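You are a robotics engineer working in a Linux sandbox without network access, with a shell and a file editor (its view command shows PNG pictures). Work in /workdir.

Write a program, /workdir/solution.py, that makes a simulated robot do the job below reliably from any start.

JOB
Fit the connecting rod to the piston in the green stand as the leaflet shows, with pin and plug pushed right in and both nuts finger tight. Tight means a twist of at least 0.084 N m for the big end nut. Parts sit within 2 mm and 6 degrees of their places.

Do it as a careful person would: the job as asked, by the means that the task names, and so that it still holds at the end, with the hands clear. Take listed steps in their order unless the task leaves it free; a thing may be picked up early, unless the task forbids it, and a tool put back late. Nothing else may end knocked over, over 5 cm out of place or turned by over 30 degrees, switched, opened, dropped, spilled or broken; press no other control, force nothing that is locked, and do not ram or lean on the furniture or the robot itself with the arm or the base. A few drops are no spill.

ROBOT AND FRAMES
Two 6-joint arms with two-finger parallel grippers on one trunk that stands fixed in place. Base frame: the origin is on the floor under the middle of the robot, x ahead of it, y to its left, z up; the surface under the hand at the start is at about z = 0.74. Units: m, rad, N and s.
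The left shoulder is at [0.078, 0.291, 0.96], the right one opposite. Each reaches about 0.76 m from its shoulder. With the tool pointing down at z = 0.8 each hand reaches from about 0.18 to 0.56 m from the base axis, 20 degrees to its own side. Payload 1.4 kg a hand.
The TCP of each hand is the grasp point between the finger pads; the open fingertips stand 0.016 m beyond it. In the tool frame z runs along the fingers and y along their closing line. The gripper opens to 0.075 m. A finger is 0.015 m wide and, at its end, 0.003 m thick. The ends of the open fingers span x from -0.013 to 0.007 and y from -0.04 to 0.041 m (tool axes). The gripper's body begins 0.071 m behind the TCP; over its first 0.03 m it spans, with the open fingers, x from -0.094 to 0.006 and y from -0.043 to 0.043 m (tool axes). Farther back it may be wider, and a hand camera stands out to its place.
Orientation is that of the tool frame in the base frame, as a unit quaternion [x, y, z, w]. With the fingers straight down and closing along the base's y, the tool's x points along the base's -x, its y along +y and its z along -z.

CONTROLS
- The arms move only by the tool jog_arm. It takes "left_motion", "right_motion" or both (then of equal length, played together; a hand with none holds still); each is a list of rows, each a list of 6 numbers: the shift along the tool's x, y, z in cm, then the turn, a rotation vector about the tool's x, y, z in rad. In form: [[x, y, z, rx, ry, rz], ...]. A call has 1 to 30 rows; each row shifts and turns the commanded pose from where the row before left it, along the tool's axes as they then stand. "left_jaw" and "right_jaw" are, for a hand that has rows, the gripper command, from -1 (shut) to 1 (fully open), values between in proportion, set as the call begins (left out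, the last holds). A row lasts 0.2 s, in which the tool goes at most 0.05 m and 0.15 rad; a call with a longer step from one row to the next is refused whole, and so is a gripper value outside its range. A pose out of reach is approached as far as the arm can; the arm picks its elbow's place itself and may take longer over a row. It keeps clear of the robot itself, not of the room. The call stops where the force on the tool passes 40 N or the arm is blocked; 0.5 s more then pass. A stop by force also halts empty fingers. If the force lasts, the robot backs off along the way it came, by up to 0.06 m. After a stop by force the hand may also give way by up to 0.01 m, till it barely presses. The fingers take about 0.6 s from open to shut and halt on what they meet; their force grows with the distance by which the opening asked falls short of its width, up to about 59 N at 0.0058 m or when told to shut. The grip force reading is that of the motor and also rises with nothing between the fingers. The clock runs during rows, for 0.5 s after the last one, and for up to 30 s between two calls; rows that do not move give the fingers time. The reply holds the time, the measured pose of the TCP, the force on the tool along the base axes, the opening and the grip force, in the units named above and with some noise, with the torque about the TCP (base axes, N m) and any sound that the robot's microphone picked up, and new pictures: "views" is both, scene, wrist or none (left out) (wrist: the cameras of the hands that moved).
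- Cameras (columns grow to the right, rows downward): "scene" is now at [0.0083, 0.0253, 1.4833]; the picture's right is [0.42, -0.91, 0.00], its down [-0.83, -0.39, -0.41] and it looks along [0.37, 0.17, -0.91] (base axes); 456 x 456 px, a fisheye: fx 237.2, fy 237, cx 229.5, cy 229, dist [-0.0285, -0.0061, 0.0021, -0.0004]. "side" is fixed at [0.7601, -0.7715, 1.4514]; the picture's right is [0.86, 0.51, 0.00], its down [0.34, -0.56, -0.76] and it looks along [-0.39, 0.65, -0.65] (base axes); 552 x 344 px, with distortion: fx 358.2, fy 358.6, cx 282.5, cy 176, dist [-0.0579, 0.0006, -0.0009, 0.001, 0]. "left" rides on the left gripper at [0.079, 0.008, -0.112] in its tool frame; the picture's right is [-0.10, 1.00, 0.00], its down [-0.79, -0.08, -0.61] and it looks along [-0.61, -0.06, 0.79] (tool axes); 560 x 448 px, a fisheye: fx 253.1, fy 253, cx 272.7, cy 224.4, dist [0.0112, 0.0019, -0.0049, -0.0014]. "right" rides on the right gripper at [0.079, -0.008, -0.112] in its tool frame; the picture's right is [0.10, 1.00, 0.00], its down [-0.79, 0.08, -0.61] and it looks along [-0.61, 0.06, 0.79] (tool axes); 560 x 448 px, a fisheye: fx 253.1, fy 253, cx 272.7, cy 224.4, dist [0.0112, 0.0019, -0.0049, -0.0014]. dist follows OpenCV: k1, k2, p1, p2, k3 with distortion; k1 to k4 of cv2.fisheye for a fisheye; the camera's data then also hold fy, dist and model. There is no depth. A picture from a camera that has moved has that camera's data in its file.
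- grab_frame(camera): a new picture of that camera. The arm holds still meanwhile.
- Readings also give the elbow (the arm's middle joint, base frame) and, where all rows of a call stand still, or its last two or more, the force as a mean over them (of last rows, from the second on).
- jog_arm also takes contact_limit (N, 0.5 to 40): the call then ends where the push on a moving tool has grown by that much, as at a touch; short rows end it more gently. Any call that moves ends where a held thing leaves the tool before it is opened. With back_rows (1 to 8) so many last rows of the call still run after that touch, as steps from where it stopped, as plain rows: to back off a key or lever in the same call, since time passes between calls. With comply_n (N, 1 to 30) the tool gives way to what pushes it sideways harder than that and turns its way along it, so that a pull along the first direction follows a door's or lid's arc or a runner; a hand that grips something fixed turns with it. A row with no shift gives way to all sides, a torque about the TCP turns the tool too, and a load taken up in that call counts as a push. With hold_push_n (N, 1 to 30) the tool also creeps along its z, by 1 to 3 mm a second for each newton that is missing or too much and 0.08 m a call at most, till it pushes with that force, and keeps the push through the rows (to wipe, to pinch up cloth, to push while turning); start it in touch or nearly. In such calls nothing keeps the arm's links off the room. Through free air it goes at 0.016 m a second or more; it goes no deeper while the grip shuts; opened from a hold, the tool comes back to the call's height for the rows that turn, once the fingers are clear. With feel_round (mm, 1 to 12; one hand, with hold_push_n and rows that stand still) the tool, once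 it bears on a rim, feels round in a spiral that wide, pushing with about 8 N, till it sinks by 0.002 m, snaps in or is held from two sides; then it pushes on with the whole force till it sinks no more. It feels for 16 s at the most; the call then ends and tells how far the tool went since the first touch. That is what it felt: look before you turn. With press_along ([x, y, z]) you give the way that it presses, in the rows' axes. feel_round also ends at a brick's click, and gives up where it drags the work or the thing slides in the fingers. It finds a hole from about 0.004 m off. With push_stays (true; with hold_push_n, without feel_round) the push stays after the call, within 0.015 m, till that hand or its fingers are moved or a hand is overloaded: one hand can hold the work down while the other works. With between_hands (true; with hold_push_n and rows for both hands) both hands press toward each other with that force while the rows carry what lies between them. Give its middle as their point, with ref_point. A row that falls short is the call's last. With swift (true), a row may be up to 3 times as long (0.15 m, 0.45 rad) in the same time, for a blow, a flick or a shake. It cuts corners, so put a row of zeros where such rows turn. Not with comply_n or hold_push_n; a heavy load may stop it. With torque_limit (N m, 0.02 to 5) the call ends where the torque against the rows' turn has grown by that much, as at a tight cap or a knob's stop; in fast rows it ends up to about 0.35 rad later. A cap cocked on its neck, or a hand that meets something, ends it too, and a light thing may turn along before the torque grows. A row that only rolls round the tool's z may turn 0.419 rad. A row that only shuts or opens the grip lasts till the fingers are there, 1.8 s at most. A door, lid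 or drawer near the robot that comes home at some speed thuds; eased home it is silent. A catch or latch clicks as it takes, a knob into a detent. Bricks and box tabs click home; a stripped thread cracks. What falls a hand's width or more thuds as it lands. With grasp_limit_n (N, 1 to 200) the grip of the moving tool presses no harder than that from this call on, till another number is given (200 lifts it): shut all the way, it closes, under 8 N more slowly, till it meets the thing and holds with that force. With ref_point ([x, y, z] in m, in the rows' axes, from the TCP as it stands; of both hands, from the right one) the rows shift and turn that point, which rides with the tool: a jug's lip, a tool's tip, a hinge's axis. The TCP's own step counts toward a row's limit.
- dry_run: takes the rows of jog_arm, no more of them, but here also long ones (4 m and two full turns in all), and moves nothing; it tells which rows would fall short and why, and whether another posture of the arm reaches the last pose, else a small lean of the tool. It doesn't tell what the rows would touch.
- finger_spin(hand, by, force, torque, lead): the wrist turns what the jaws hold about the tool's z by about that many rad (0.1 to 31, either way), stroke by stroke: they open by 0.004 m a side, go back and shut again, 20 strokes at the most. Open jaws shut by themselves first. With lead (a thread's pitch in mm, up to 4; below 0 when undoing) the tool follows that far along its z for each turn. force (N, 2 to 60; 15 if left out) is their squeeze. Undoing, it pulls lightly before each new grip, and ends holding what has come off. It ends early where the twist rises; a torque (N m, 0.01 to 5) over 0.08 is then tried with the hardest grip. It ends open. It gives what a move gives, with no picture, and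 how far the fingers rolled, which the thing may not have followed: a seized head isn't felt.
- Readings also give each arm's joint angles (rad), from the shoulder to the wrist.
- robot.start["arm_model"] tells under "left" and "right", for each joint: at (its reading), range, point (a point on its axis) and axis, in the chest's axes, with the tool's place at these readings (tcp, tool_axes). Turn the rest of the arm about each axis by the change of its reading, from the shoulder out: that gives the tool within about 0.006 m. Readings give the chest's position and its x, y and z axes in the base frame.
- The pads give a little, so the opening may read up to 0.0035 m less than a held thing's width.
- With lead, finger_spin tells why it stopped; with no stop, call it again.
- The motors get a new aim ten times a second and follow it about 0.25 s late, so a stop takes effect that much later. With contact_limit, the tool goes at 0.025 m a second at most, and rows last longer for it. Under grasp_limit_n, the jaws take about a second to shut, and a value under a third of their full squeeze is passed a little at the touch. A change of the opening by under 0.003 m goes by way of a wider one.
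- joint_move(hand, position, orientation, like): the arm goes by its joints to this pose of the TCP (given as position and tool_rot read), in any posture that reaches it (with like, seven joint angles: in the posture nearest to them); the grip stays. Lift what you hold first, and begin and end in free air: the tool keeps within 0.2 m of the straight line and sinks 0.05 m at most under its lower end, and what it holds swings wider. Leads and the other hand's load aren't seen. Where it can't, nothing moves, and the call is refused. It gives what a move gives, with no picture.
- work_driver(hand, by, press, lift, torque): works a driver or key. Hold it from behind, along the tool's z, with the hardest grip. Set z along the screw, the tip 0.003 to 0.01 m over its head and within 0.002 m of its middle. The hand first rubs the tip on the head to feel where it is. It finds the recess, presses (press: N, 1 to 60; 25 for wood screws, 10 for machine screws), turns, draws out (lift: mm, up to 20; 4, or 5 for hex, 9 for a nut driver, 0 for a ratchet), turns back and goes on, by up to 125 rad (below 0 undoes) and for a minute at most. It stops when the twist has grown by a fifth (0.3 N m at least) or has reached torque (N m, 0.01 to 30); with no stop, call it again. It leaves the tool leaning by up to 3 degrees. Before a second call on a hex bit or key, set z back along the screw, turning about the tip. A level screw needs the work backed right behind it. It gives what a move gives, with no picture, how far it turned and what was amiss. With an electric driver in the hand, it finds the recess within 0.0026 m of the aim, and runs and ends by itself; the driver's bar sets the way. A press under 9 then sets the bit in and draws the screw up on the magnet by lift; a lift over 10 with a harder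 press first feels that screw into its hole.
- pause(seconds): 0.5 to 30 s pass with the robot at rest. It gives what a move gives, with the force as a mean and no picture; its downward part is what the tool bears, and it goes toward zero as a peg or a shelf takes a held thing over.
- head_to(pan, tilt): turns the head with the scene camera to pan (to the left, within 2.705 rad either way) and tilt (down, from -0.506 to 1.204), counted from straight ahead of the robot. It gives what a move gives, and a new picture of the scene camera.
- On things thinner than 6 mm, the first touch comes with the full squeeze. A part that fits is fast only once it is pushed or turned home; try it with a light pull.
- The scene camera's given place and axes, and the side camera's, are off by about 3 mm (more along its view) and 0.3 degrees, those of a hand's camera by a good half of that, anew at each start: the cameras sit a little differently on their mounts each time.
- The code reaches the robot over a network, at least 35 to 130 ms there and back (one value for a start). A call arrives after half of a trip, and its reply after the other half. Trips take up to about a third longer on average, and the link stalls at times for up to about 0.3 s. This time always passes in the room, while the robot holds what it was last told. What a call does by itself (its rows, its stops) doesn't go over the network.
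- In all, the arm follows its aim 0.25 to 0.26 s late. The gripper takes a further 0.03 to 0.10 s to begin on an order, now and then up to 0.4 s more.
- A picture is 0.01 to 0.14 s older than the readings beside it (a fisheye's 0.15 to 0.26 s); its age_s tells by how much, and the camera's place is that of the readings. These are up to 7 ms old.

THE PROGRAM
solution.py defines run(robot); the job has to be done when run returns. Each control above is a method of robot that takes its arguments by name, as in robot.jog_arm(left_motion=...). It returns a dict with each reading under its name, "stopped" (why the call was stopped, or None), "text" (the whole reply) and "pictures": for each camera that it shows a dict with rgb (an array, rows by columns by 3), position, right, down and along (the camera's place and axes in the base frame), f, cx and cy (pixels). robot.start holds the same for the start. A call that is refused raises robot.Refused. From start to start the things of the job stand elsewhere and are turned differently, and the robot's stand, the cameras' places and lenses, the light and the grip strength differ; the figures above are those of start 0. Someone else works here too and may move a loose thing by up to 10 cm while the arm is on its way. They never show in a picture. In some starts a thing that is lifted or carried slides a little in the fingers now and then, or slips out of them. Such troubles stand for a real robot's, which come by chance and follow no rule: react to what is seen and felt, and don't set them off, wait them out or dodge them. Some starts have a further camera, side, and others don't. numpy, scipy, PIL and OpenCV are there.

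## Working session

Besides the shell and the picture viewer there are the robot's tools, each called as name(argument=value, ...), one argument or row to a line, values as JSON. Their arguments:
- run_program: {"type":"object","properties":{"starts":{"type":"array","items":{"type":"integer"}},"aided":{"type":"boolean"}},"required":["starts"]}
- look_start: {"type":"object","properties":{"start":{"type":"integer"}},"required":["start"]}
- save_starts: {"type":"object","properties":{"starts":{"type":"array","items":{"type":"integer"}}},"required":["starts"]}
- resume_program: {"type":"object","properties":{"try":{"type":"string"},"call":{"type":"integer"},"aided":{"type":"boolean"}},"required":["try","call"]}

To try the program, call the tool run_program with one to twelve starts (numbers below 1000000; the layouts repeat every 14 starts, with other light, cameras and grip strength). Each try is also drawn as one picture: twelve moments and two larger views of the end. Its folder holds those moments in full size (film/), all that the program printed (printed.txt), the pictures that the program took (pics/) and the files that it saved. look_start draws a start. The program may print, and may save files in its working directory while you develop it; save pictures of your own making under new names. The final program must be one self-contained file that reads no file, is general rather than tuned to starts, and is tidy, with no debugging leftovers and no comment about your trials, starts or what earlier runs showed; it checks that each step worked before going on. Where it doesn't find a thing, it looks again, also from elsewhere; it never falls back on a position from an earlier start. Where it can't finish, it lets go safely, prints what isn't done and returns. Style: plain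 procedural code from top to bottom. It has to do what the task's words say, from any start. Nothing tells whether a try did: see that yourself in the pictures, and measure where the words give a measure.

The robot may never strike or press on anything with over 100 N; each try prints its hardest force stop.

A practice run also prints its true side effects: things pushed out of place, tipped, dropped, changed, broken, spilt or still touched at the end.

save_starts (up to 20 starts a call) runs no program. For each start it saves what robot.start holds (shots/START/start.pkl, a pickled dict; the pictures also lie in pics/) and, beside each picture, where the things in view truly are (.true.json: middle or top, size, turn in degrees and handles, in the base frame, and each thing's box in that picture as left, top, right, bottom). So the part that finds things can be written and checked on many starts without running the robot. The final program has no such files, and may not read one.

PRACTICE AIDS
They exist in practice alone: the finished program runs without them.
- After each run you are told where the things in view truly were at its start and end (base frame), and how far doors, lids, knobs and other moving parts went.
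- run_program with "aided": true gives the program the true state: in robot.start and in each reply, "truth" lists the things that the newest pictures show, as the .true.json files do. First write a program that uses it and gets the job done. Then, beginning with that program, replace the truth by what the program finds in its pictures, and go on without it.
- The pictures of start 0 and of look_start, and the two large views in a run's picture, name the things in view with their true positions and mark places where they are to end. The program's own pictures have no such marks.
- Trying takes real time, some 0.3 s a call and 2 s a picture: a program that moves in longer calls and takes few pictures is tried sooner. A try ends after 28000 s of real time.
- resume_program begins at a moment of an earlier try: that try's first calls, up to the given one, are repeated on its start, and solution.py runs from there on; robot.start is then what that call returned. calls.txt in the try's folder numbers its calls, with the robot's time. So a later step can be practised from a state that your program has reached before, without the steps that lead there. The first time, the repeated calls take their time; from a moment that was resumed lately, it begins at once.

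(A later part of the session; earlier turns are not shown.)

View /workdir/v/a.png

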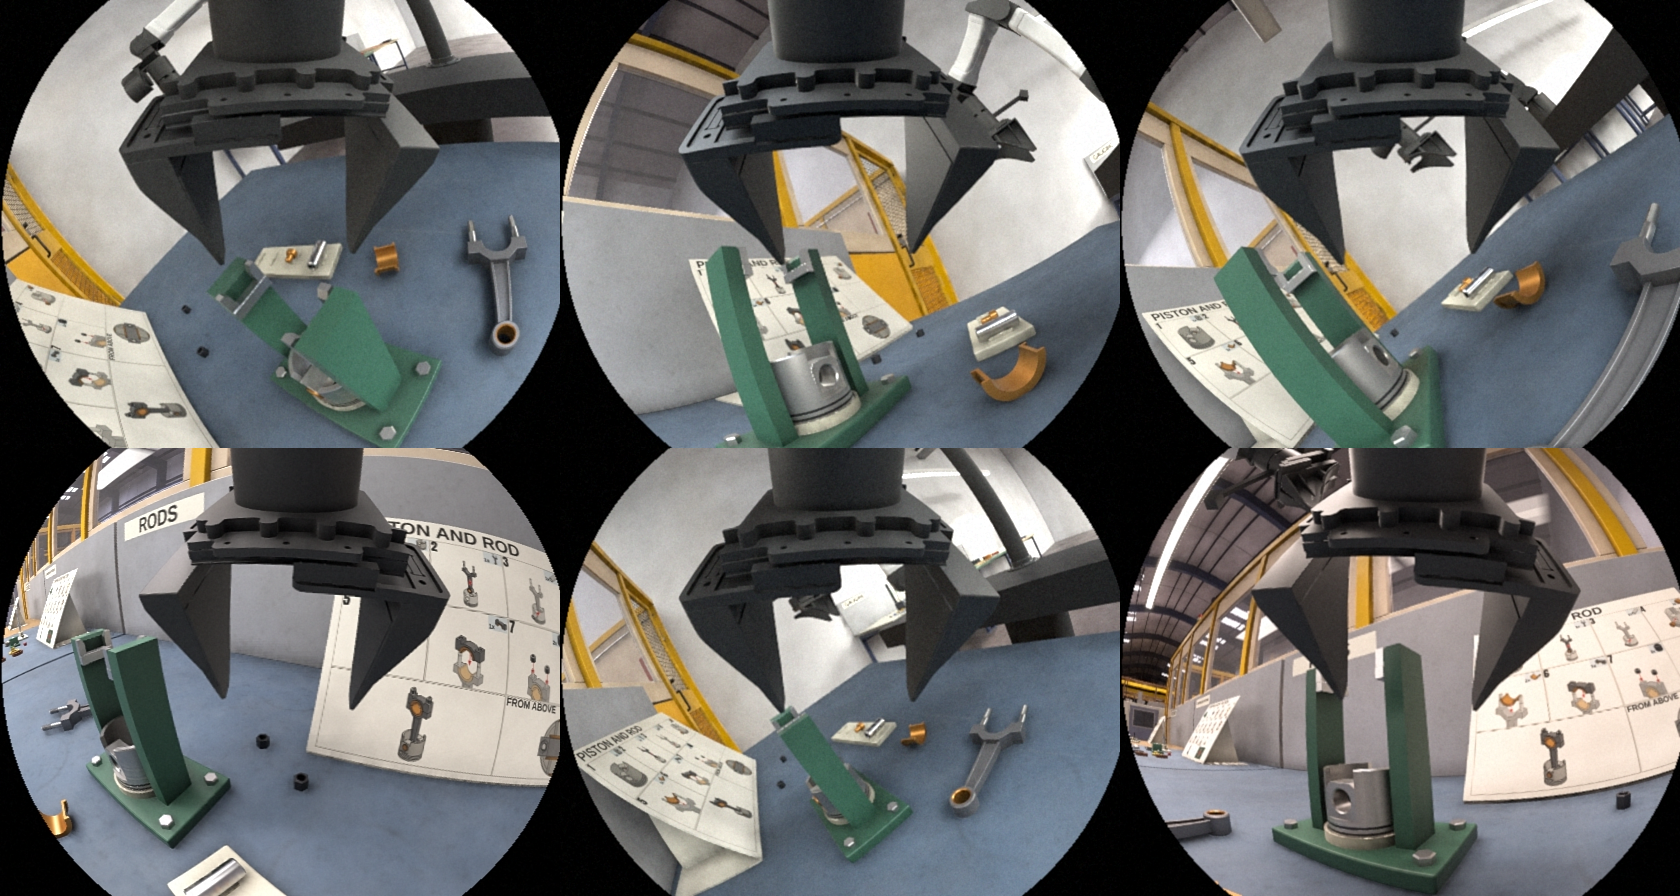

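```bash
cd /workdir && ls && wc -l src/* dev/* && ls runs | tail -20
```

```text
dev
old
pics
runs
shots
solution.py
src
start0
v
      105 src/10_math.py
       70 src/20_mesh.py
       86 src/30_shapes.py
      231 src/40_vision.py
      107 src/45_spot.py
      127 src/50_arm.py
      148 src/55_belief.py
      244 src/60_motion.py
      193 src/70_find.py
      228 src/80_pick.py
      307 src/90_fit.py
       24 dev/a2.py
       18 dev/a3.py
       25 dev/a4.py
       15 dev/a5.py
        7 dev/a6.py
        2 dev/build.sh
     3318 dev/cal2.pkl
       16 dev/e1.py
       19 dev/e2.py
       40 dev/e3.py
       52 dev/e4.py
       29 dev/e5.py
        7 dev/ed.py
       19 dev/fake.py
       21 dev/fh.py
       23 dev/fk.py
       38 dev/fk2.py
       18 dev/fs.py
       16 dev/fs2.py
     6589 dev/kin.pkl
       49 dev/kin.py
        3 dev/last.sh
      628 dev/layouts.pkl
        4 dev/lib.py
       63 dev/mock.py
       25 dev/mv0.py
       21 dev/mv1.py
       62 dev/mv2.py
       12 dev/names.py
       13 dev/p1.py
       35 dev/p2.py
       13 dev/p3.py
       19 dev/p4.py
       16 dev/p5.py
        0 dev/par.json
   460790 dev/parts.pkl
       63 dev/practice.py
       26 dev/pv.py
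       52 dev/shapes.py
       19 dev/show.py
       61 dev/standfits.pkl
      275 dev/standfits2.pkl
       23 dev/t1.py
        4 dev/t10.py
       15 dev/t11.py
        9 dev/t12.py
       18 dev/t13.py
       17 dev/t14.py
       15 dev/t15.py
       13 dev/t16.py
       12 dev/t17.py
       18 dev/t18.py
        6 dev/t2.py
       21 dev/t3.py
       18 dev/t4.py
       13 dev/t5.py
       14 dev/t6.py
       10 dev/t7.py
       21 dev/t8.py
       41 dev/t9.py
       67 dev/vt.py
       25 dev/x1.py
       12 dev/x2.py
       22 dev/x3.py
       15 dev/x4.py
        1 dev/x5.py
   474821 total
009_start10
010_start0
010_start10
011_start0
011_start2
012_start0
013_start0
014_start0
015_start0
016_start0
016_start2
017_start0
018_start0
019_start0
020_start0
021_start0
022_start0
023_start0
024_start0
025_start0
```

```bash
cd /workdir && cat src/10_math.py src/20_mesh.py src/30_shapes.py
```

```text
import itertools

import cv2
import numpy as np
from scipy.spatial.transform import Rotation

HANDS = ("left", "right")
MM = 0.001
DEG = np.pi / 180
BENCH = 0.74
EX, EY, EZ = np.eye(3)
STEEL, COPPER, GREEN, BLACK, CREAM, UNSEEN = range(6)


# ---------------------------------------------------------------- poses

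def unit(v):
    v = np.asarray(v, float)
    return v / (np.linalg.norm(v, axis=-1, keepdims=True) + 1e-12)


def norm(v):
    return np.linalg.norm(v, axis=-1)


def skew(v):
    return np.cross(np.eye(3), np.asarray(v, float)[..., None, :])


def rot(vector):
    angle, K = norm(vector)[..., None, None], skew(unit(vector))
    return np.eye(3) + np.sin(angle) * K + (1 - np.cos(angle)) * K @ K


def rotvec(R):
    return Rotation.from_matrix(R).as_rotvec()


def pose(R=np.eye(3), p=(0, 0, 0)):
    T = np.zeros(np.broadcast_shapes(np.shape(R)[:-2], np.shape(p)[:-1]) + (4, 4))
    T[..., :3, :3], T[..., :3, 3], T[..., 3, 3] = R, p, 1
    return T


def shift(x=0.0, y=0.0, z=0.0):
    """A shift given in mm."""
    return pose(p=np.array([x, y, z]) * MM)


def turn(vector, about=np.zeros(3)):
    R = rot(vector)
    return pose(R, about - R @ about)


def inv(T):
    return pose(T[:3, :3].T, -T[:3, :3].T @ T[:3, 3])


def apply(T, points):
    return np.asarray(points) @ T[:3, :3].T + T[:3, 3]


def square(M):
    """The rotation nearest to M."""
    u, _, vt = np.linalg.svd(M)
    return u @ vt


def nudge(T, d):
    """T shifted by d[:3] and turned by d[3:] about its own origin, both in base axes."""
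    return pose(rot(d[..., 3:]) @ T[..., :3, :3], T[..., :3, 3] + d[..., :3])


def between(A, B):
    """The d for which nudge(A, d) is B."""
    return np.r_[B[:3, 3] - A[:3, 3], rotvec(B[:3, :3] @ A[:3, :3].T)]


def blend(A, B, share):
    return nudge(A, share * between(A, B))


def carried(lever):
    """Takes a nudge about one point to the same nudge told about a point that lies a lever away."""
    A = np.zeros(lever.shape[:-1] + (6, 6)) + np.eye(6)
    A[..., :3, 3:] = -skew(lever)
    return A


def both(R):
    """A rotation that acts on both halves of a nudge."""
    return np.block([[R, 0 * R], [0 * R, R]])


def spread(mm, degrees, through=np.eye(6)):
    """Covariance of a nudge, from its usual sizes along and about the axes."""
    root = through * np.r_[np.ones(3) * mm * MM, np.ones(3) * degrees * DEG]
    return root @ root.T


def tool_axes(heading, lean, roll=0.0):
    """Fingers that lean from straight down toward a heading; the camera trails below them."""
    return rot(EZ * heading) @ rot(-EY * lean) @ np.diag([-1.0, 1, -1]) @ rot(EZ * roll)


# ---------------------------------------------------------------- meshes

def loft(rings, paint, closed=False):
    """A solid whose skin runs through a row of equal polygons (mm): its triangles and its edges."""
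    rings = np.asarray(rings, float) * MM
    n, m = rings.shape[:2]
    corners = rings.reshape(-1, 3)
    faces = [[i * m + j, i * m + (j + 1) % m, (i + 1) % n * m + (j + 1) % m, (i + 1) % n * m + j]
             for i in range(n if closed else n - 1) for j in range(m)]
    if not closed:
        faces += [list(range(m))[::-1], list(range((n - 1) * m, n * m))]
    owner = np.array([k for k, f in enumerate(faces) for _ in f[2:]])
    tri = corners[[[f[0], f[i], f[i + 1]] for f in faces for i in range(1, len(f) - 1)]]
    area = np.cross(tri[:, 1] - tri[:, 0], tri[:, 2] - tri[:, 0]) * np.sign(np.linalg.det(tri).sum())
    normal = np.zeros((len(faces), 3))
    np.add.at(normal, owner, area / MM ** 2)
    normal = unit(normal)
    sides = {}
    for k, f in enumerate(faces):
        for a, b in zip(f, f[1:] + f[:1]):
            sides.setdefault((min(a, b), max(a, b)), []).append(k)
    return dict(tri=tri, normal=normal[owner], sign=np.sign((area * normal[owner]).sum(1)),
                tri_paint=np.full(len(tri), paint), edge=corners[list(sides)],
                flanks=normal[list(sides.values())], paint=np.full(len(sides), paint))


def join(*solids):
    return {key: np.concatenate([s[key] for s in solids]) for key in solids[0]}


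def placed(solid, T):
    return dict(solid, tri=apply(T, solid["tri"]), edge=apply(T, solid["edge"]),
                normal=solid["normal"] @ T[:3, :3].T, flanks=solid["flanks"] @ T[:3, :3].T)


def plate(outline, x0, x1, paint):
    """An outline in y and z, drawn out along x."""
    return loft([[(x, y, z) for y, z in outline] for x in (x0, x1)], paint)


def cuboid(x, y, z, paint):
    return plate([(y[0], z[0]), (y[1], z[0]), (y[1], z[1]), (y[0], z[1])], *x, paint)


def round_z(profile, paint, at=(0, 0), n=24):
    """A profile in radius and z, turned about an upright axis."""
    return loft([[(at[0] + r * np.cos(a), at[1] + r * np.sin(a), z) for r, z in profile]
                 for a in np.arange(n) * 2 * np.pi / n], paint, closed=True)


def round_x(profile, paint, half=0):
    """A profile in radius and x, turned about x: all round, or its upper (1) or lower (-1) half."""
    angles = np.linspace(0, half * np.pi, 17) if half else np.arange(24) * np.pi / 12
    return loft([[(x, r * np.cos(a), r * np.sin(a)) for r, x in profile] for a in angles], paint, closed=not half)


def tube(inner, outer, start, end):
    return [(inner, start), (outer, start), (outer, end), (inner, end)]


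def hexagon(flats, z0, z1, paint, at=(0, 0), phase=0.0):
    r = flats / np.sqrt(3)
    return loft([[(at[0] + r * np.cos(a), at[1] + r * np.sin(a), z) for a in phase + np.arange(6) * np.pi / 3]
                 for z in (z0, z1)], paint)


def mirrored(half):
    return half + [(-y, z) for y, z in half[::-1]]


# ---------------------------------------------------------------- the things of the job, in mm
# Each has the axes of the stand when it is fitted: x the way the pin goes in, y from post to post, z up.

BORE_Z, JOINT_Z, CAP_TOP, STUD_TOP, STUD_Y, FACE_X = 45.4, 151.4, 175.3, 191.4, 26.15, -27.2
LEAFLET_LEAN = shift(z=5) @ turn(EY * 30.3 * DEG)


def arc(radius, z, side):
    return [(-radius * np.cos(a), z + side * radius * np.sin(a)) for a in np.linspace(0, np.pi, 17)]


def stand_mesh():
    pieces = [cuboid((-42.16, 42.16), (-72, 72), (0, 13), GREEN), round_z(tube(29.1, 32.93, 13, 23), CREAM, n=40)]
    pocket = mirrored([(16.1, 127.2), (16.1, 148.42), (12.7, 148.42), (10.16, 144.2), (10.16, 135.5)])
    for side in (1, -1):
        pieces.append(cuboid((-16.17, 16.17), (side * 33.7, side * 47.43), (13, 148.42), GREEN))
        pieces.append(loft([[(x, side * y, z) for x, z in pocket] for y in (27.5, 33.7)], STEEL))
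        pieces += [hexagon(10.08, 13, 19.4, STEEL, (x, side * 60.53)) for x in (-29.23, 29.23)]
    return join(*pieces)


def piston_mesh():
    def wall(radius, side):
        start = np.arcsin(13.08 / radius)
        return [(radius * np.cos(a), side * radius * np.sin(a)) for a in np.linspace(start, np.pi - start, 18)]

    crown = [(np.clip(30.12 * np.cos(a), FACE_X, -FACE_X), 30.12 * np.sin(a)) for a in np.arange(48) * np.pi / 24]
    pieces = [loft([[(x, y, z) for x, y in crown] for z in (14, 55.7)], STEEL),
              placed(round_x(tube(0.01, 9.11, FACE_X - 0.02, FACE_X + 1), STEEL), shift(z=BORE_Z))]
    for side in (1, -1):
        skirt = wall(30.12, side) + wall(26.17, side)[::-1]
        pieces.append(loft([[(x, y, z) for x, y in skirt] for z in (55.6, 67.77)], STEEL))
        pieces.append(plate(mirrored([(12.9, 55.5), (9.13, 58.6)]), side * 10.37, side * 27.17, STEEL))
    solid = join(*pieces)
    solid["paint"][(np.abs(solid["edge"][..., 2] / MM - 55.6) < 0.2).all(1)] = UNSEEN
    return solid


def rod_mesh():
    big_end = mirrored([(33, 106), (33, 90.3), (21.2, 90.3), (10.15, 79.6)]) + arc(17.23, 106, -1)
    eye = [(8.7, -8.7), (11.4, -8.7), (12.1, -8), (12.1, 8), (11.4, 8.7), (8.7, 8.7)]
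    stud = [(0.01, 106), (3.8, 106), (3.8, 145), (2.8, 146), (0.01, 146)]
    return join(plate(big_end, -9.1, 9.1, STEEL), plate(mirrored([(6.28, 9), (9.74, 79.61)]), -5.1, 5.1, STEEL),
                round_x(eye, STEEL), *[round_z(stud, UNSEEN, (0, y), 12) for y in (-STUD_Y, STUD_Y)])


def shell_mesh(half=-1, flange=10.2):
    side = [(14.55, 12.55), (20, 12.55), (20, flange), (16.9, flange)]
    return round_x([(r, -x) for r, x in side] + side[::-1], COPPER, half)


def cap_mesh():
    outline = mirrored([(33, 0), (33, 23.8), (19.34, 23.8), (19.34, 16.5), (9.1, 22.8)]) + arc(16.5, 0, 1)
    holes = [round_z(tube(0.01, 4.56, 22.8, 23.81), STEEL, (0, y), 16) for y in (-STUD_Y, STUD_Y)]
    return join(plate(outline, -9.33, 9.33, STEEL), shell_mesh(1, 9.33), *holes)


def hand_mesh(gap):
    sections = [(13.84, 6.25, -6.37, 3.02), (-15, 8.31, -27.39, 6.15), (-45, 8.57, -45.38, 18.28),
                (-60, 9.55, -75.78, 23.23)]
    fingers = [loft([[(x, side * (gap / 2 + y), z) for x, y in ((a, 0), (a, thick), (b, 0.6 * thick), (b, 0))]
                     for z, a, b, thick in sections], BLACK) for side in (1, -1)]
    return join(*fingers, cuboid((-94, 2), (-46, 46), (-80, -63), UNSEEN))


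MESH = dict(
    stand=stand_mesh(), piston=piston_mesh(), rod=rod_mesh(), shell=shell_mesh(), cap=cap_mesh(),
    pin=round_x([(5.4, -20.5), (7.05, -20.5), (7.9, -19.65), (7.9, 19.65), (7.05, 20.5), (5.4, 20.5)], STEEL),
    plug=round_x([(0.01, -10), (7.7, -10), (8.15, -9.5), (8.15, -3), (4.73, -3), (4.73, 8.5), (3.3, 10), (0.01, 10)],
                 COPPER),
    nut=join(hexagon(13.2, 0, 12.5, BLACK), round_z(tube(0.01, 4.85, 11.5, 12.51), BLACK, n=16)),
    block=join(cuboid((-27.5, 27.5), (-72, 72), (0, 9), CREAM),
               *[cuboid((-12.9, 12.9), (y - 1.3, y + 1.3), (9, 12.4), CREAM) for y in (-30.9, -59.7)]),
    leaflet=join(placed(cuboid((0, 3), (-211, 211), (0, 302), CREAM), LEAFLET_LEAN),
                 cuboid((0, 193), (-211, 211), (0, 3), UNSEEN)))

BOXES = dict(
    stand=[((-43, -72, 0), (43, 72, 20)), ((-16.5, 27.5, 0), (16.5, 47.5, 148.5)),
           ((-16.5, -47.5, 0), (16.5, -27.5, 148.5))],
    piston=[((-27.5, -30, 0), (27.5, 30, 68))],
    rod=[((-9, -12, -12), (9, 12, 82)), ((-9.5, -33, 84), (9.5, 33, 106)), ((-4, -30, 106), (4, 30, 146))],
    shell=[((-12.5, -20, -20), (12.5, 20, 0))], cap=[((-12.5, -33, 0), (12.5, 33, 24))],
    pin=[((-20.5, -8, -8), (20.5, 8, 8))], plug=[((-10, -8, -8), (10, 8, 8))],
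    nut=[((-7.5, -6.5, 0), (7.5, 6.5, 12.5))], block=[((-28, -73, 0), (28, 73, 10))])
```

```bash
cd /workdir && cat src/40_vision.py src/45_spot.py
```

```text
# ---------------------------------------------------------------- cameras

def make_view(picture, camera_pose):
    """A picture with the pose of its camera; 'masks' lists meshes that hide things in it."""
    image = picture["rgb"].astype(np.float32)
    fine = image - cv2.GaussianBlur(image, (0, 0), 1.5)
    grain = 1.5 * np.median(np.abs(fine[image.sum(2) > 60]))
    return dict(image=image, grain=max(grain, 0.7), T=camera_pose, masks=[], dist=np.array(picture["dist"]),
                focal=np.array([picture["f"], picture["fy"]]), centre=np.array([picture["cx"], picture["cy"]]))


def stated_pose(picture):
    return pose(square(np.array([picture["right"], picture["down"], picture["along"]]).T), picture["position"])


def fisheye(view, angle):
    k, a2 = view["dist"], angle ** 2
    return 1 + a2 * (k[0] + a2 * (k[1] + a2 * (k[2] + a2 * k[3])))


def project(view, points):
    p = (points - view["T"][:3, 3]) @ view["T"][:3, :3]
    r = np.hypot(p[..., 0], p[..., 1]) + 1e-12
    angle = np.minimum(np.arctan2(r, p[..., 2]), 1.4)
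    return p[..., :2] * (angle * fisheye(view, angle) / r)[..., None] * view["focal"] + view["centre"]


def rays(view, pixels):
    d = (pixels - view["centre"]) / view["focal"]
    angle = r = np.minimum(norm(d), 1.3)
    for _ in range(4):
        angle = r / fisheye(view, angle)
    local = np.concatenate([unit(d) * np.sin(angle)[..., None], np.cos(angle)[..., None]], -1)
    return local @ view["T"][:3, :3].T


def on_level(view, pixels, z):
    """Where the pixels' rays meet a level plane."""
    d, eye = rays(view, pixels), view["T"][:3, 3]
    return eye + d * ((z - eye[2]) / np.minimum(d[..., 2], -1e-3))[..., None]


def in_frame(view, pixels, border=4):
    size = np.array(view["image"].shape[1::-1])
    inside = ((pixels > border) & (pixels < size - 1 - border)).all(-1)
    return inside & (norm((pixels - view["centre"]) / view["focal"]) < 1.04)


def lookup(image, pixels):
    pixels = pixels.astype(np.float32)
    return cv2.remap(image, pixels[..., 0], pixels[..., 1], cv2.INTER_LINEAR, borderMode=cv2.BORDER_REPLICATE)


# ---------------------------------------------------------------- fitting meshes to the edges in pictures

def hidden(eye, points, solid, slack=0.4 * MM):
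    """Which points the solid hides from the eye."""
    corners = solid["tri"] - eye
    volume = np.linalg.det(corners)
    front = ((corners[:, 0] * solid["normal"]).sum(1) < 0) & (np.abs(volume) > 1e-13)
    corners = corners[front]
    dual = np.cross(corners[:, [1, 2, 0]], corners[:, [2, 0, 1]]) / volume[front, None, None]
    sight = points - eye
    sight = (sight - slack * unit(sight)).T
    a, b, c = (dual[:, i] @ sight for i in range(3))
    return solid["sign"][front] @ ((a > 0) & (b > 0) & (c > 0) & (a + b + c > 1)) > 0


def edge_samples(view, solid, masks=(), spacing=3.0):
    """Points on the visible edges of a placed solid, with each edge's outward normal in the picture."""
    eye = view["T"][:3, 3]
    facing = np.einsum("efk,ek->ef", solid["flanks"], eye - solid["edge"].mean(1)) > 0
    rim = facing[:, 0] != facing[:, 1]
    crease = facing.all(1) & ((solid["flanks"][:, 0] * solid["flanks"][:, 1]).sum(1) < 0.85)
    chosen = np.flatnonzero((rim | crease) & (solid["paint"] != UNSEEN))
    ends = project(view, solid["edge"][chosen])
    length = norm(ends[:, 1] - ends[:, 0]) + 1e-6
    run = np.cumsum(length)
    marks = np.arange(spacing / 2, run[-1], spacing)
    which = np.searchsorted(run, marks)
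    index, share = chosen[which], 1 - (run[which] - marks) / length[which]
    a, b = solid["edge"][index, 0], solid["edge"][index, 1]
    point = a + share[:, None] * (b - a)
    lifted = point + 0.05 * MM * unit(solid["flanks"][index].sum(1))
    pixel = project(view, point)
    normal = unit(project(view, point + 0.1 * MM * unit(b - a)) - pixel)[:, ::-1] * [1, -1]
    normal *= np.where(((project(view, lifted) - pixel) * normal).sum(1) < 0, -1, 1)[:, None]
    keep = in_frame(view, pixel)
    for other in (solid, *masks, *view["masks"]):
        keep[keep] = ~hidden(eye, lifted[keep], other)
    found = dict(point=point, pixel=pixel, normal=normal, rim=rim[index], paint=solid["paint"][index],
                 index=index, share=share)
    return {key: value[keep] for key, value in found.items()}


def edge_offsets(view, samples, reach):
    """For each sample, how far along its normal the picture has an edge, and how clear that is (0 to 1)."""
    normal, step = samples["normal"], 0.5
    offsets = np.arange(-reach - 1.5, reach + 1.6, step)
    line = samples["pixel"][:, None] + offsets[:, None] * normal[:, None]
    tangent = (normal[:, ::-1] * [1, -1])[:, None]
    profile = sum(lookup(view["image"], line + side * tangent) for side in (-1.2, 0, 1.2)) / 3
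    profile = profile ** 2 / (2 * profile.mean((1, 2), keepdims=True) + 2)
    slope = profile[:, 3:] - profile[:, :-3]
    grey = slope.mean(2, keepdims=True)
    slope = np.sqrt(grey[..., 0] ** 2 + 3 * ((slope - grey) ** 2).mean(2))
    before, here, after = slope[:, :-2], slope[:, 1:-1], slope[:, 2:]
    offsets = (offsets[3:] + offsets[:-3])[1:-1] / 2
    clear = here ** 2 / (here ** 2 + (2 + 2 * view["grain"]) ** 2)
    merit = ((here >= before) & (here > after)) * clear * here ** 0.3 * np.exp(-(offsets / reach) ** 2)
    best = (np.arange(len(merit)), merit.argmax(1))
    peak = 0.5 * (after - before)[best] / np.maximum((2 * here - before - after)[best], 1e-6)
    return offsets[best[1]] + step * np.clip(peak, -0.5, 0.5), clear[best] ** 2 * (merit[best] > 0)


def crowded(samples):
    """Samples with another edge so near that the picture blurs the two into one."""
    apart = samples["pixel"][None] - samples["pixel"][:, None]
    normal = samples["normal"]
    across = np.abs((apart * normal[:, None]).sum(2))
    return ((across > 0.6) & (across < 2.8) & (norm(apart) < 3.2) & (np.abs(normal @ normal.T) > 0.9)).any(1)


def pixel_rates(view, samples, about):
    """How far each sample moves along its normal (px) as its solid is nudged about a point."""
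    point, normal = samples["point"], samples["normal"]
    rate = np.stack([((project(view, point + 1e-5 * e) - samples["pixel"]) * normal).sum(1) for e in np.eye(3)], 1)
    return np.hstack([rate, np.cross(point - about, rate)]) / 1e-5


def edge_terms(view, solid, masks, reach):
    """Samples of a placed solid, their offsets to the picture's edges (px), and their weights."""
    samples = edge_samples(view, solid, masks, spacing=2.0 if reach < 3 else 3.0)
    if "only" in view:
        keep = samples["rim"] & (samples["paint"] == view["only"])
        samples = {key: value[keep] for key, value in samples.items()}
    if not len(samples["point"]):
        return samples, np.zeros(0), np.zeros(0)
    offset, clear = edge_offsets(view, samples, reach)
    trust = np.where(crowded(samples), 0.15, 1.0) * np.where(samples["rim"], 1.0, 0.5)
    samples["match"] = np.sqrt(clear) * np.exp(-0.5 * (offset / 0.7) ** 2)
    samples["trust"] = trust
    return samples, offset, clear * trust


def fit(views, solid, guess, covariance, masks=(), reaches=(7, 5, 4, 3, 2.5, 2, 2), begin=None):
    """The pose of a solid, near the guess, that lays its edges on those in the views.

    Returns the pose, the information that the pictures hold about it, and the share of edges that match."""
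    T = guess if begin is None else begin
    stiffness = np.linalg.inv(covariance)
    for reach in reaches:
        here = placed(solid, T)
        terms = [(view, *edge_terms(view, here, masks, reach)) for view in views]
        terms = [t for t in terms if len(t[2])]
        if sum(len(t[2]) for t in terms) < 8:
            return guess, np.zeros((6, 6)), 0.0
        rates = np.vstack([pixel_rates(view, samples, T[:3, 3]) for view, samples, _, _ in terms])
        offset, weight = (np.concatenate([t[i] for t in terms]) for i in (2, 3))
        step = np.zeros(6)
        for scale in reach * np.array([0.6, 0.4, 0.25, 0.25]):
            w = weight / (1 + ((offset - rates @ step) / scale) ** 2) ** 2 / (0.3 * reach) ** 2
            information = rates.T @ (rates * w[:, None])
            step = np.linalg.solve(information + stiffness, rates.T @ (w * offset) + stiffness @ between(T, guess))
        T = nudge(T, step)
    match, trust = (np.concatenate([t[1][key] for t in terms]) for key in ("match", "trust"))
    return T, information, float(match @ trust / trust.sum())


def search(view, solid, guess, covariance, masks):
    """Like fit, from several beginnings where the guess may be many pixels off."""
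    middle = apply(guess, solid["edge"].mean((0, 1)))
    pixel = project(view, middle)
    rates = (project(view, middle + 1e-4 * np.eye(3)) - pixel).T / 1e-4 @ carried(middle - guess[:3, 3])[:3]
    doubt = np.sqrt(np.linalg.eigvalsh(rates @ covariance @ rates.T)[-1])
    masks = [m for m in masks if overlap(view, placed(solid, guess), m, 3 * doubt + 8)]
    if doubt < 2.5:
        return fit([view], solid, guess, covariance, masks, reaches=(5, 4, 3, 2.5, 2, 2))
    steps = likely_shifts(view, edge_samples(view, placed(solid, guess), masks), int(min(3 * doubt, 60)))
    fits = [fit([view], solid, guess, covariance, masks, begin=swung(view, guess, pixel, step)) for step in steps]
    return max(fits, key=lambda f: f[2] - 0.004 * between(guess, f[0]) @ np.linalg.solve(covariance, between(guess, f[0])))


def overlap(view, a, b, border):
    a, b = project(view, a["edge"][:, 0]), project(view, b["edge"][:, 0])
    return (a.min(0) < b.max(0) + border).all() and (b.min(0) < a.max(0) + border).all()


def edge_maps(view):
    """For each of six directions, how clearly the picture has an edge across it."""
    if "edges" not in view:
        image = cv2.GaussianBlur(view["image"], (0, 0), 0.8)
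        dx, dy = (cv2.Sobel(image, cv2.CV_32F, *order) / 8 for order in ((1, 0), (0, 1)))
        xx, xy, yy = (dx * dx).sum(2), (dx * dy).sum(2), (dy * dy).sum(2)
        floor = 3 * (1 + view["grain"]) ** 2
        view["edges"] = [cv2.GaussianBlur(np.float32((np.cos(a) * (xx - yy) + np.sin(a) * 2 * xy) / (xx + yy + floor)),
                                          (0, 0), 1.0) for a in np.arange(6) * np.pi / 3]
    return view["edges"]


def gathered(shade, pixels, weights, reach):
    """For each shift up to the reach, what the weighted pixels gather from a one-channel image."""
    spots = np.round(pixels).astype(int)
    low = spots.min(0)
    stamp = np.zeros(np.ptp(spots, axis=0)[::-1] + 1, np.float32)
    np.add.at(stamp, tuple((spots - low).T[::-1]), weights)
    size = np.array(stamp.shape[::-1]) + 2 * reach
    patch = cv2.warpAffine(shade, np.c_[np.eye(2), reach - low], tuple(map(int, size)), flags=cv2.INTER_NEAREST)
    return cv2.matchTemplate(patch, stamp, cv2.TM_CCORR)


def likely_shifts(view, samples, reach):
    """No shift, and the two shifts (px) that lay the samples best on the picture's edges."""
    sector = np.round(np.arctan2(*samples["normal"].T[::-1]) / (np.pi / 6)).astype(int) % 6
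    total = np.zeros((2 * reach + 1,) * 2, np.float32)
    for i in np.unique(sector):
        total += gathered(edge_maps(view)[i], samples["pixel"][sector == i], 1.0, reach)
    steps = [np.zeros(2)]
    for _ in range(2):
        at = cv2.minMaxLoc(total)[3]
        cv2.circle(total, at, 6, -1e9, -1)
        steps += [np.subtract(at, reach)] * int(norm(np.subtract(at, reach)) > 3)
    return steps


def swung(view, T, pixel, step):
    """T swung about the camera so that what showed at a pixel shows a step away."""
    a, b = rays(view, np.array([pixel, pixel + step]))
    return turn(unit(np.cross(a, b)) * np.arccos(min(a @ b, 1)), view["T"][:3, 3]) @ T


# ---------------------------------------------------------------- spotting things on the bench by colour and outline

PAINT = dict(stand=GREEN, leaflet=CREAM, block=CREAM, rod=STEEL, cap=STEEL, pin=STEEL, shell=COPPER, plug=COPPER,
             nut=BLACK)
SPOTTED = dict(block=0.5, rod=0.42, cap=0.33, pin=0.3, shell=0.15, plug=0.1, nut=0.25)

# The ways in which each thing can rest on the bench, the usual one first, and the turn after which each repeats.
ON_END, UPSIDE_DOWN, HALF_TURN = turn(-EY * 90 * DEG), turn(EX * np.pi), turn(EZ * np.pi)
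RESTS = dict(
    stand=[(shift(), 180)], leaflet=[(shift(), 360)], block=[(shift(), 180)], rod=[(shift(z=9.3) @ ON_END, 360)],
    cap=[(shift(), 180), (shift(z=12.5) @ ON_END, 360), (shift(z=23.8) @ UPSIDE_DOWN, 180)],
    shell=[(shift(z=20), 180), (shift(z=12.5) @ ON_END, 360), (UPSIDE_DOWN, 180)],
    pin=[(shift(z=7.9), 180)], plug=[(shift(z=8.1), 360), (shift(z=10) @ ON_END, 15)],
    nut=[(shift(), 60), (shift(z=6.5) @ turn(EX * 90 * DEG), 180)])


def grown(mask, border):
    return cv2.dilate(np.uint8(mask), np.ones((2 * border + 1,) * 2, np.uint8)) > 0


def silhouette(view, solid, border=0):
    """A mask of the pixels that a placed solid covers, and where its corner lies in the picture."""
    front = ((solid["tri"][:, 0] - view["T"][:3, 3]) * solid["normal"]).sum(1) < 0
    corners = project(view, solid["tri"][front])
    low = np.floor(corners.min((0, 1))).astype(int) - border
    count = np.zeros(2 * (np.ceil(corners.max((0, 1))).astype(int) + border + 1 - low)[::-1], np.int16)
    for triangle, sign in zip(np.int32((corners - low + 0.25) * 32), solid["sign"][front]):
        count += cv2.fillConvexPoly(np.zeros_like(count), triangle, int(sign), shift=4)
    return cv2.resize(np.float32(count > 0), None, fx=0.5, fy=0.5, interpolation=cv2.INTER_AREA) > 0.6, low


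def covered(view, solids, border):
    """A mask of the whole picture: the pixels on or near these solids."""
    mask = np.zeros(view["image"].shape[:2], np.uint8)
    for solid in solids:
        ahead = ((solid["tri"] - view["T"][:3, 3]) @ view["T"][:3, 2] > 0.02).all(1)
        for triangle in project(view, solid["tri"][ahead]):
            cv2.fillConvexPoly(mask, np.int32(triangle * 16), 1, shift=4)
    return grown(mask, border)


def paint_maps(view, known, area):
    """How much each pixel looks like each paint and like bare bench, within an area and apart from known solids.

    An area is a pose on the bench and half its length and width."""
    pixels = np.moveaxis(np.indices(view["image"].shape[:2])[::-1], 0, -1).astype(float)
    free = in_frame(view, pixels) & ~covered(view, known, 1) & ~covered(view, view["masks"], 4)
    free &= (np.abs(apply(inv(area[0]), on_level(view, pixels, BENCH))[..., :2]) < area[1]).all(-1)
    r, g, b = np.moveaxis(np.log(cv2.GaussianBlur(view["image"], (0, 0), 0.6) + 6), -1, 0)
    light, warm, green = (r + g + b) / 3, r - b, g - (r + b) / 2
    bare = free & (warm <= np.percentile(warm[free], 45) + 0.05) if free.any() else ~free
    near = cv2.GaussianBlur(np.float32(bare), (0, 0), 14) + 1e-4
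    light, warm, green = (x - np.median(x[bare]) for x in (light, warm, green))
    light, warm = (x - cv2.GaussianBlur(np.float32(x * bare), (0, 0), 14) / near for x in (light, warm))

    def ramp(x, low, high):
        return np.float32(np.clip((x - low) / (high - low), 0, 1))

    copper, leafy = ramp(warm, 0.55, 0.9), ramp(green, 0.1, 0.25) * ramp(warm, 0.6, 0.4)
    maps = {GREEN: leafy, COPPER: copper, BLACK: ramp(light, -0.2, -0.6) * (1 - leafy) * (1 - copper),
            CREAM: ramp(light, 0.1, 0.3) * ramp(warm, 0.1, 0.25), STEEL: ramp(warm, 0.07, 0.2) * (1 - leafy)}
    bench = ramp(np.abs(light), 0.4, 0.2) * ramp(warm, 0.2, 0.07)
    return {paint: shade * free for paint, shade in maps.items()}, np.where(free, bench, np.float32(0.1))


def spot(view, sort, known, area, rests):
    """Likely resting poses of a sort of thing in an area, best first, each with a score up to 1."""
    maps, bench = paint_maps(view, known, area)
    shade, solid, found = maps[PAINT[sort]], MESH[sort], []
    size = np.sort(np.ptp(solid["edge"], axis=(0, 1))) * view["focal"][0] / norm((view["T"] - area[0])[:3, 3])
    heat = cv2.GaussianBlur(shade, (0, 0), size[1] / 4) * cv2.blur(bench, (int(2 * size[2]) + 3,) * 2)
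    rim = int(np.clip(size[0] / 4, 2, 6))
    for _ in range(6):
        _, peak, _, pixel = cv2.minMaxLoc(heat)
        cv2.circle(heat, pixel, int(0.6 * size[2] + 2), 0, -1)
        if peak < 0.02:
            break
        tried = []
        for rest, period in rests:
            for yaw in np.arange(0, period, 10) * DEG:
                T = turn(EZ * yaw) @ rest
                centre = (apply(T, solid["edge"]).min((0, 1)) + apply(T, solid["edge"]).max((0, 1))) / 2
                T[:3, 3] += on_level(view, np.array(pixel), BENCH + centre[2]) - centre
                inside, low = silhouette(view, placed(solid, T), rim + 2)
                ring = grown(inside, rim + 1) & ~grown(inside, 1)
                if not inside.any():
                    continue
                reach = int(0.35 * size[2] + 2)
                a, b = (gathered(image, np.argwhere(mask)[:, ::-1] + low, 1 / mask.sum(), reach)
                        for image, mask in ((shade, inside), (0.5 * (bench + 1 - shade), ring)))
                _, score, _, at = cv2.minMaxLoc(a * b * b)
                ends = on_level(view, np.array([pixel, np.add(pixel, at) - reach]), BENCH + centre[2])
                tried.append((score, pose(p=ends[1] - ends[0]) @ T))
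        found += sorted(tried, key=lambda entry: -entry[0])[:1]
    return sorted(found, key=lambda entry: -entry[0])


def best_fit(view, solid, guesses, covariance, masks, random, rounds):
    """The best of many fits that begin near the guesses, or near the best one so far."""
    fits = [fit([view], solid, T, covariance, masks) for T in guesses]
    for _ in range(rounds):
        T = nudge(max(fits, key=lambda f: f[2])[0], random.multivariate_normal(np.zeros(6), covariance))
        fits.append(fit([view], solid, T, covariance, masks))
    T, _, score = max(fits, key=lambda f: f[2], default=(None, None, 0.0))
    return T, score
```

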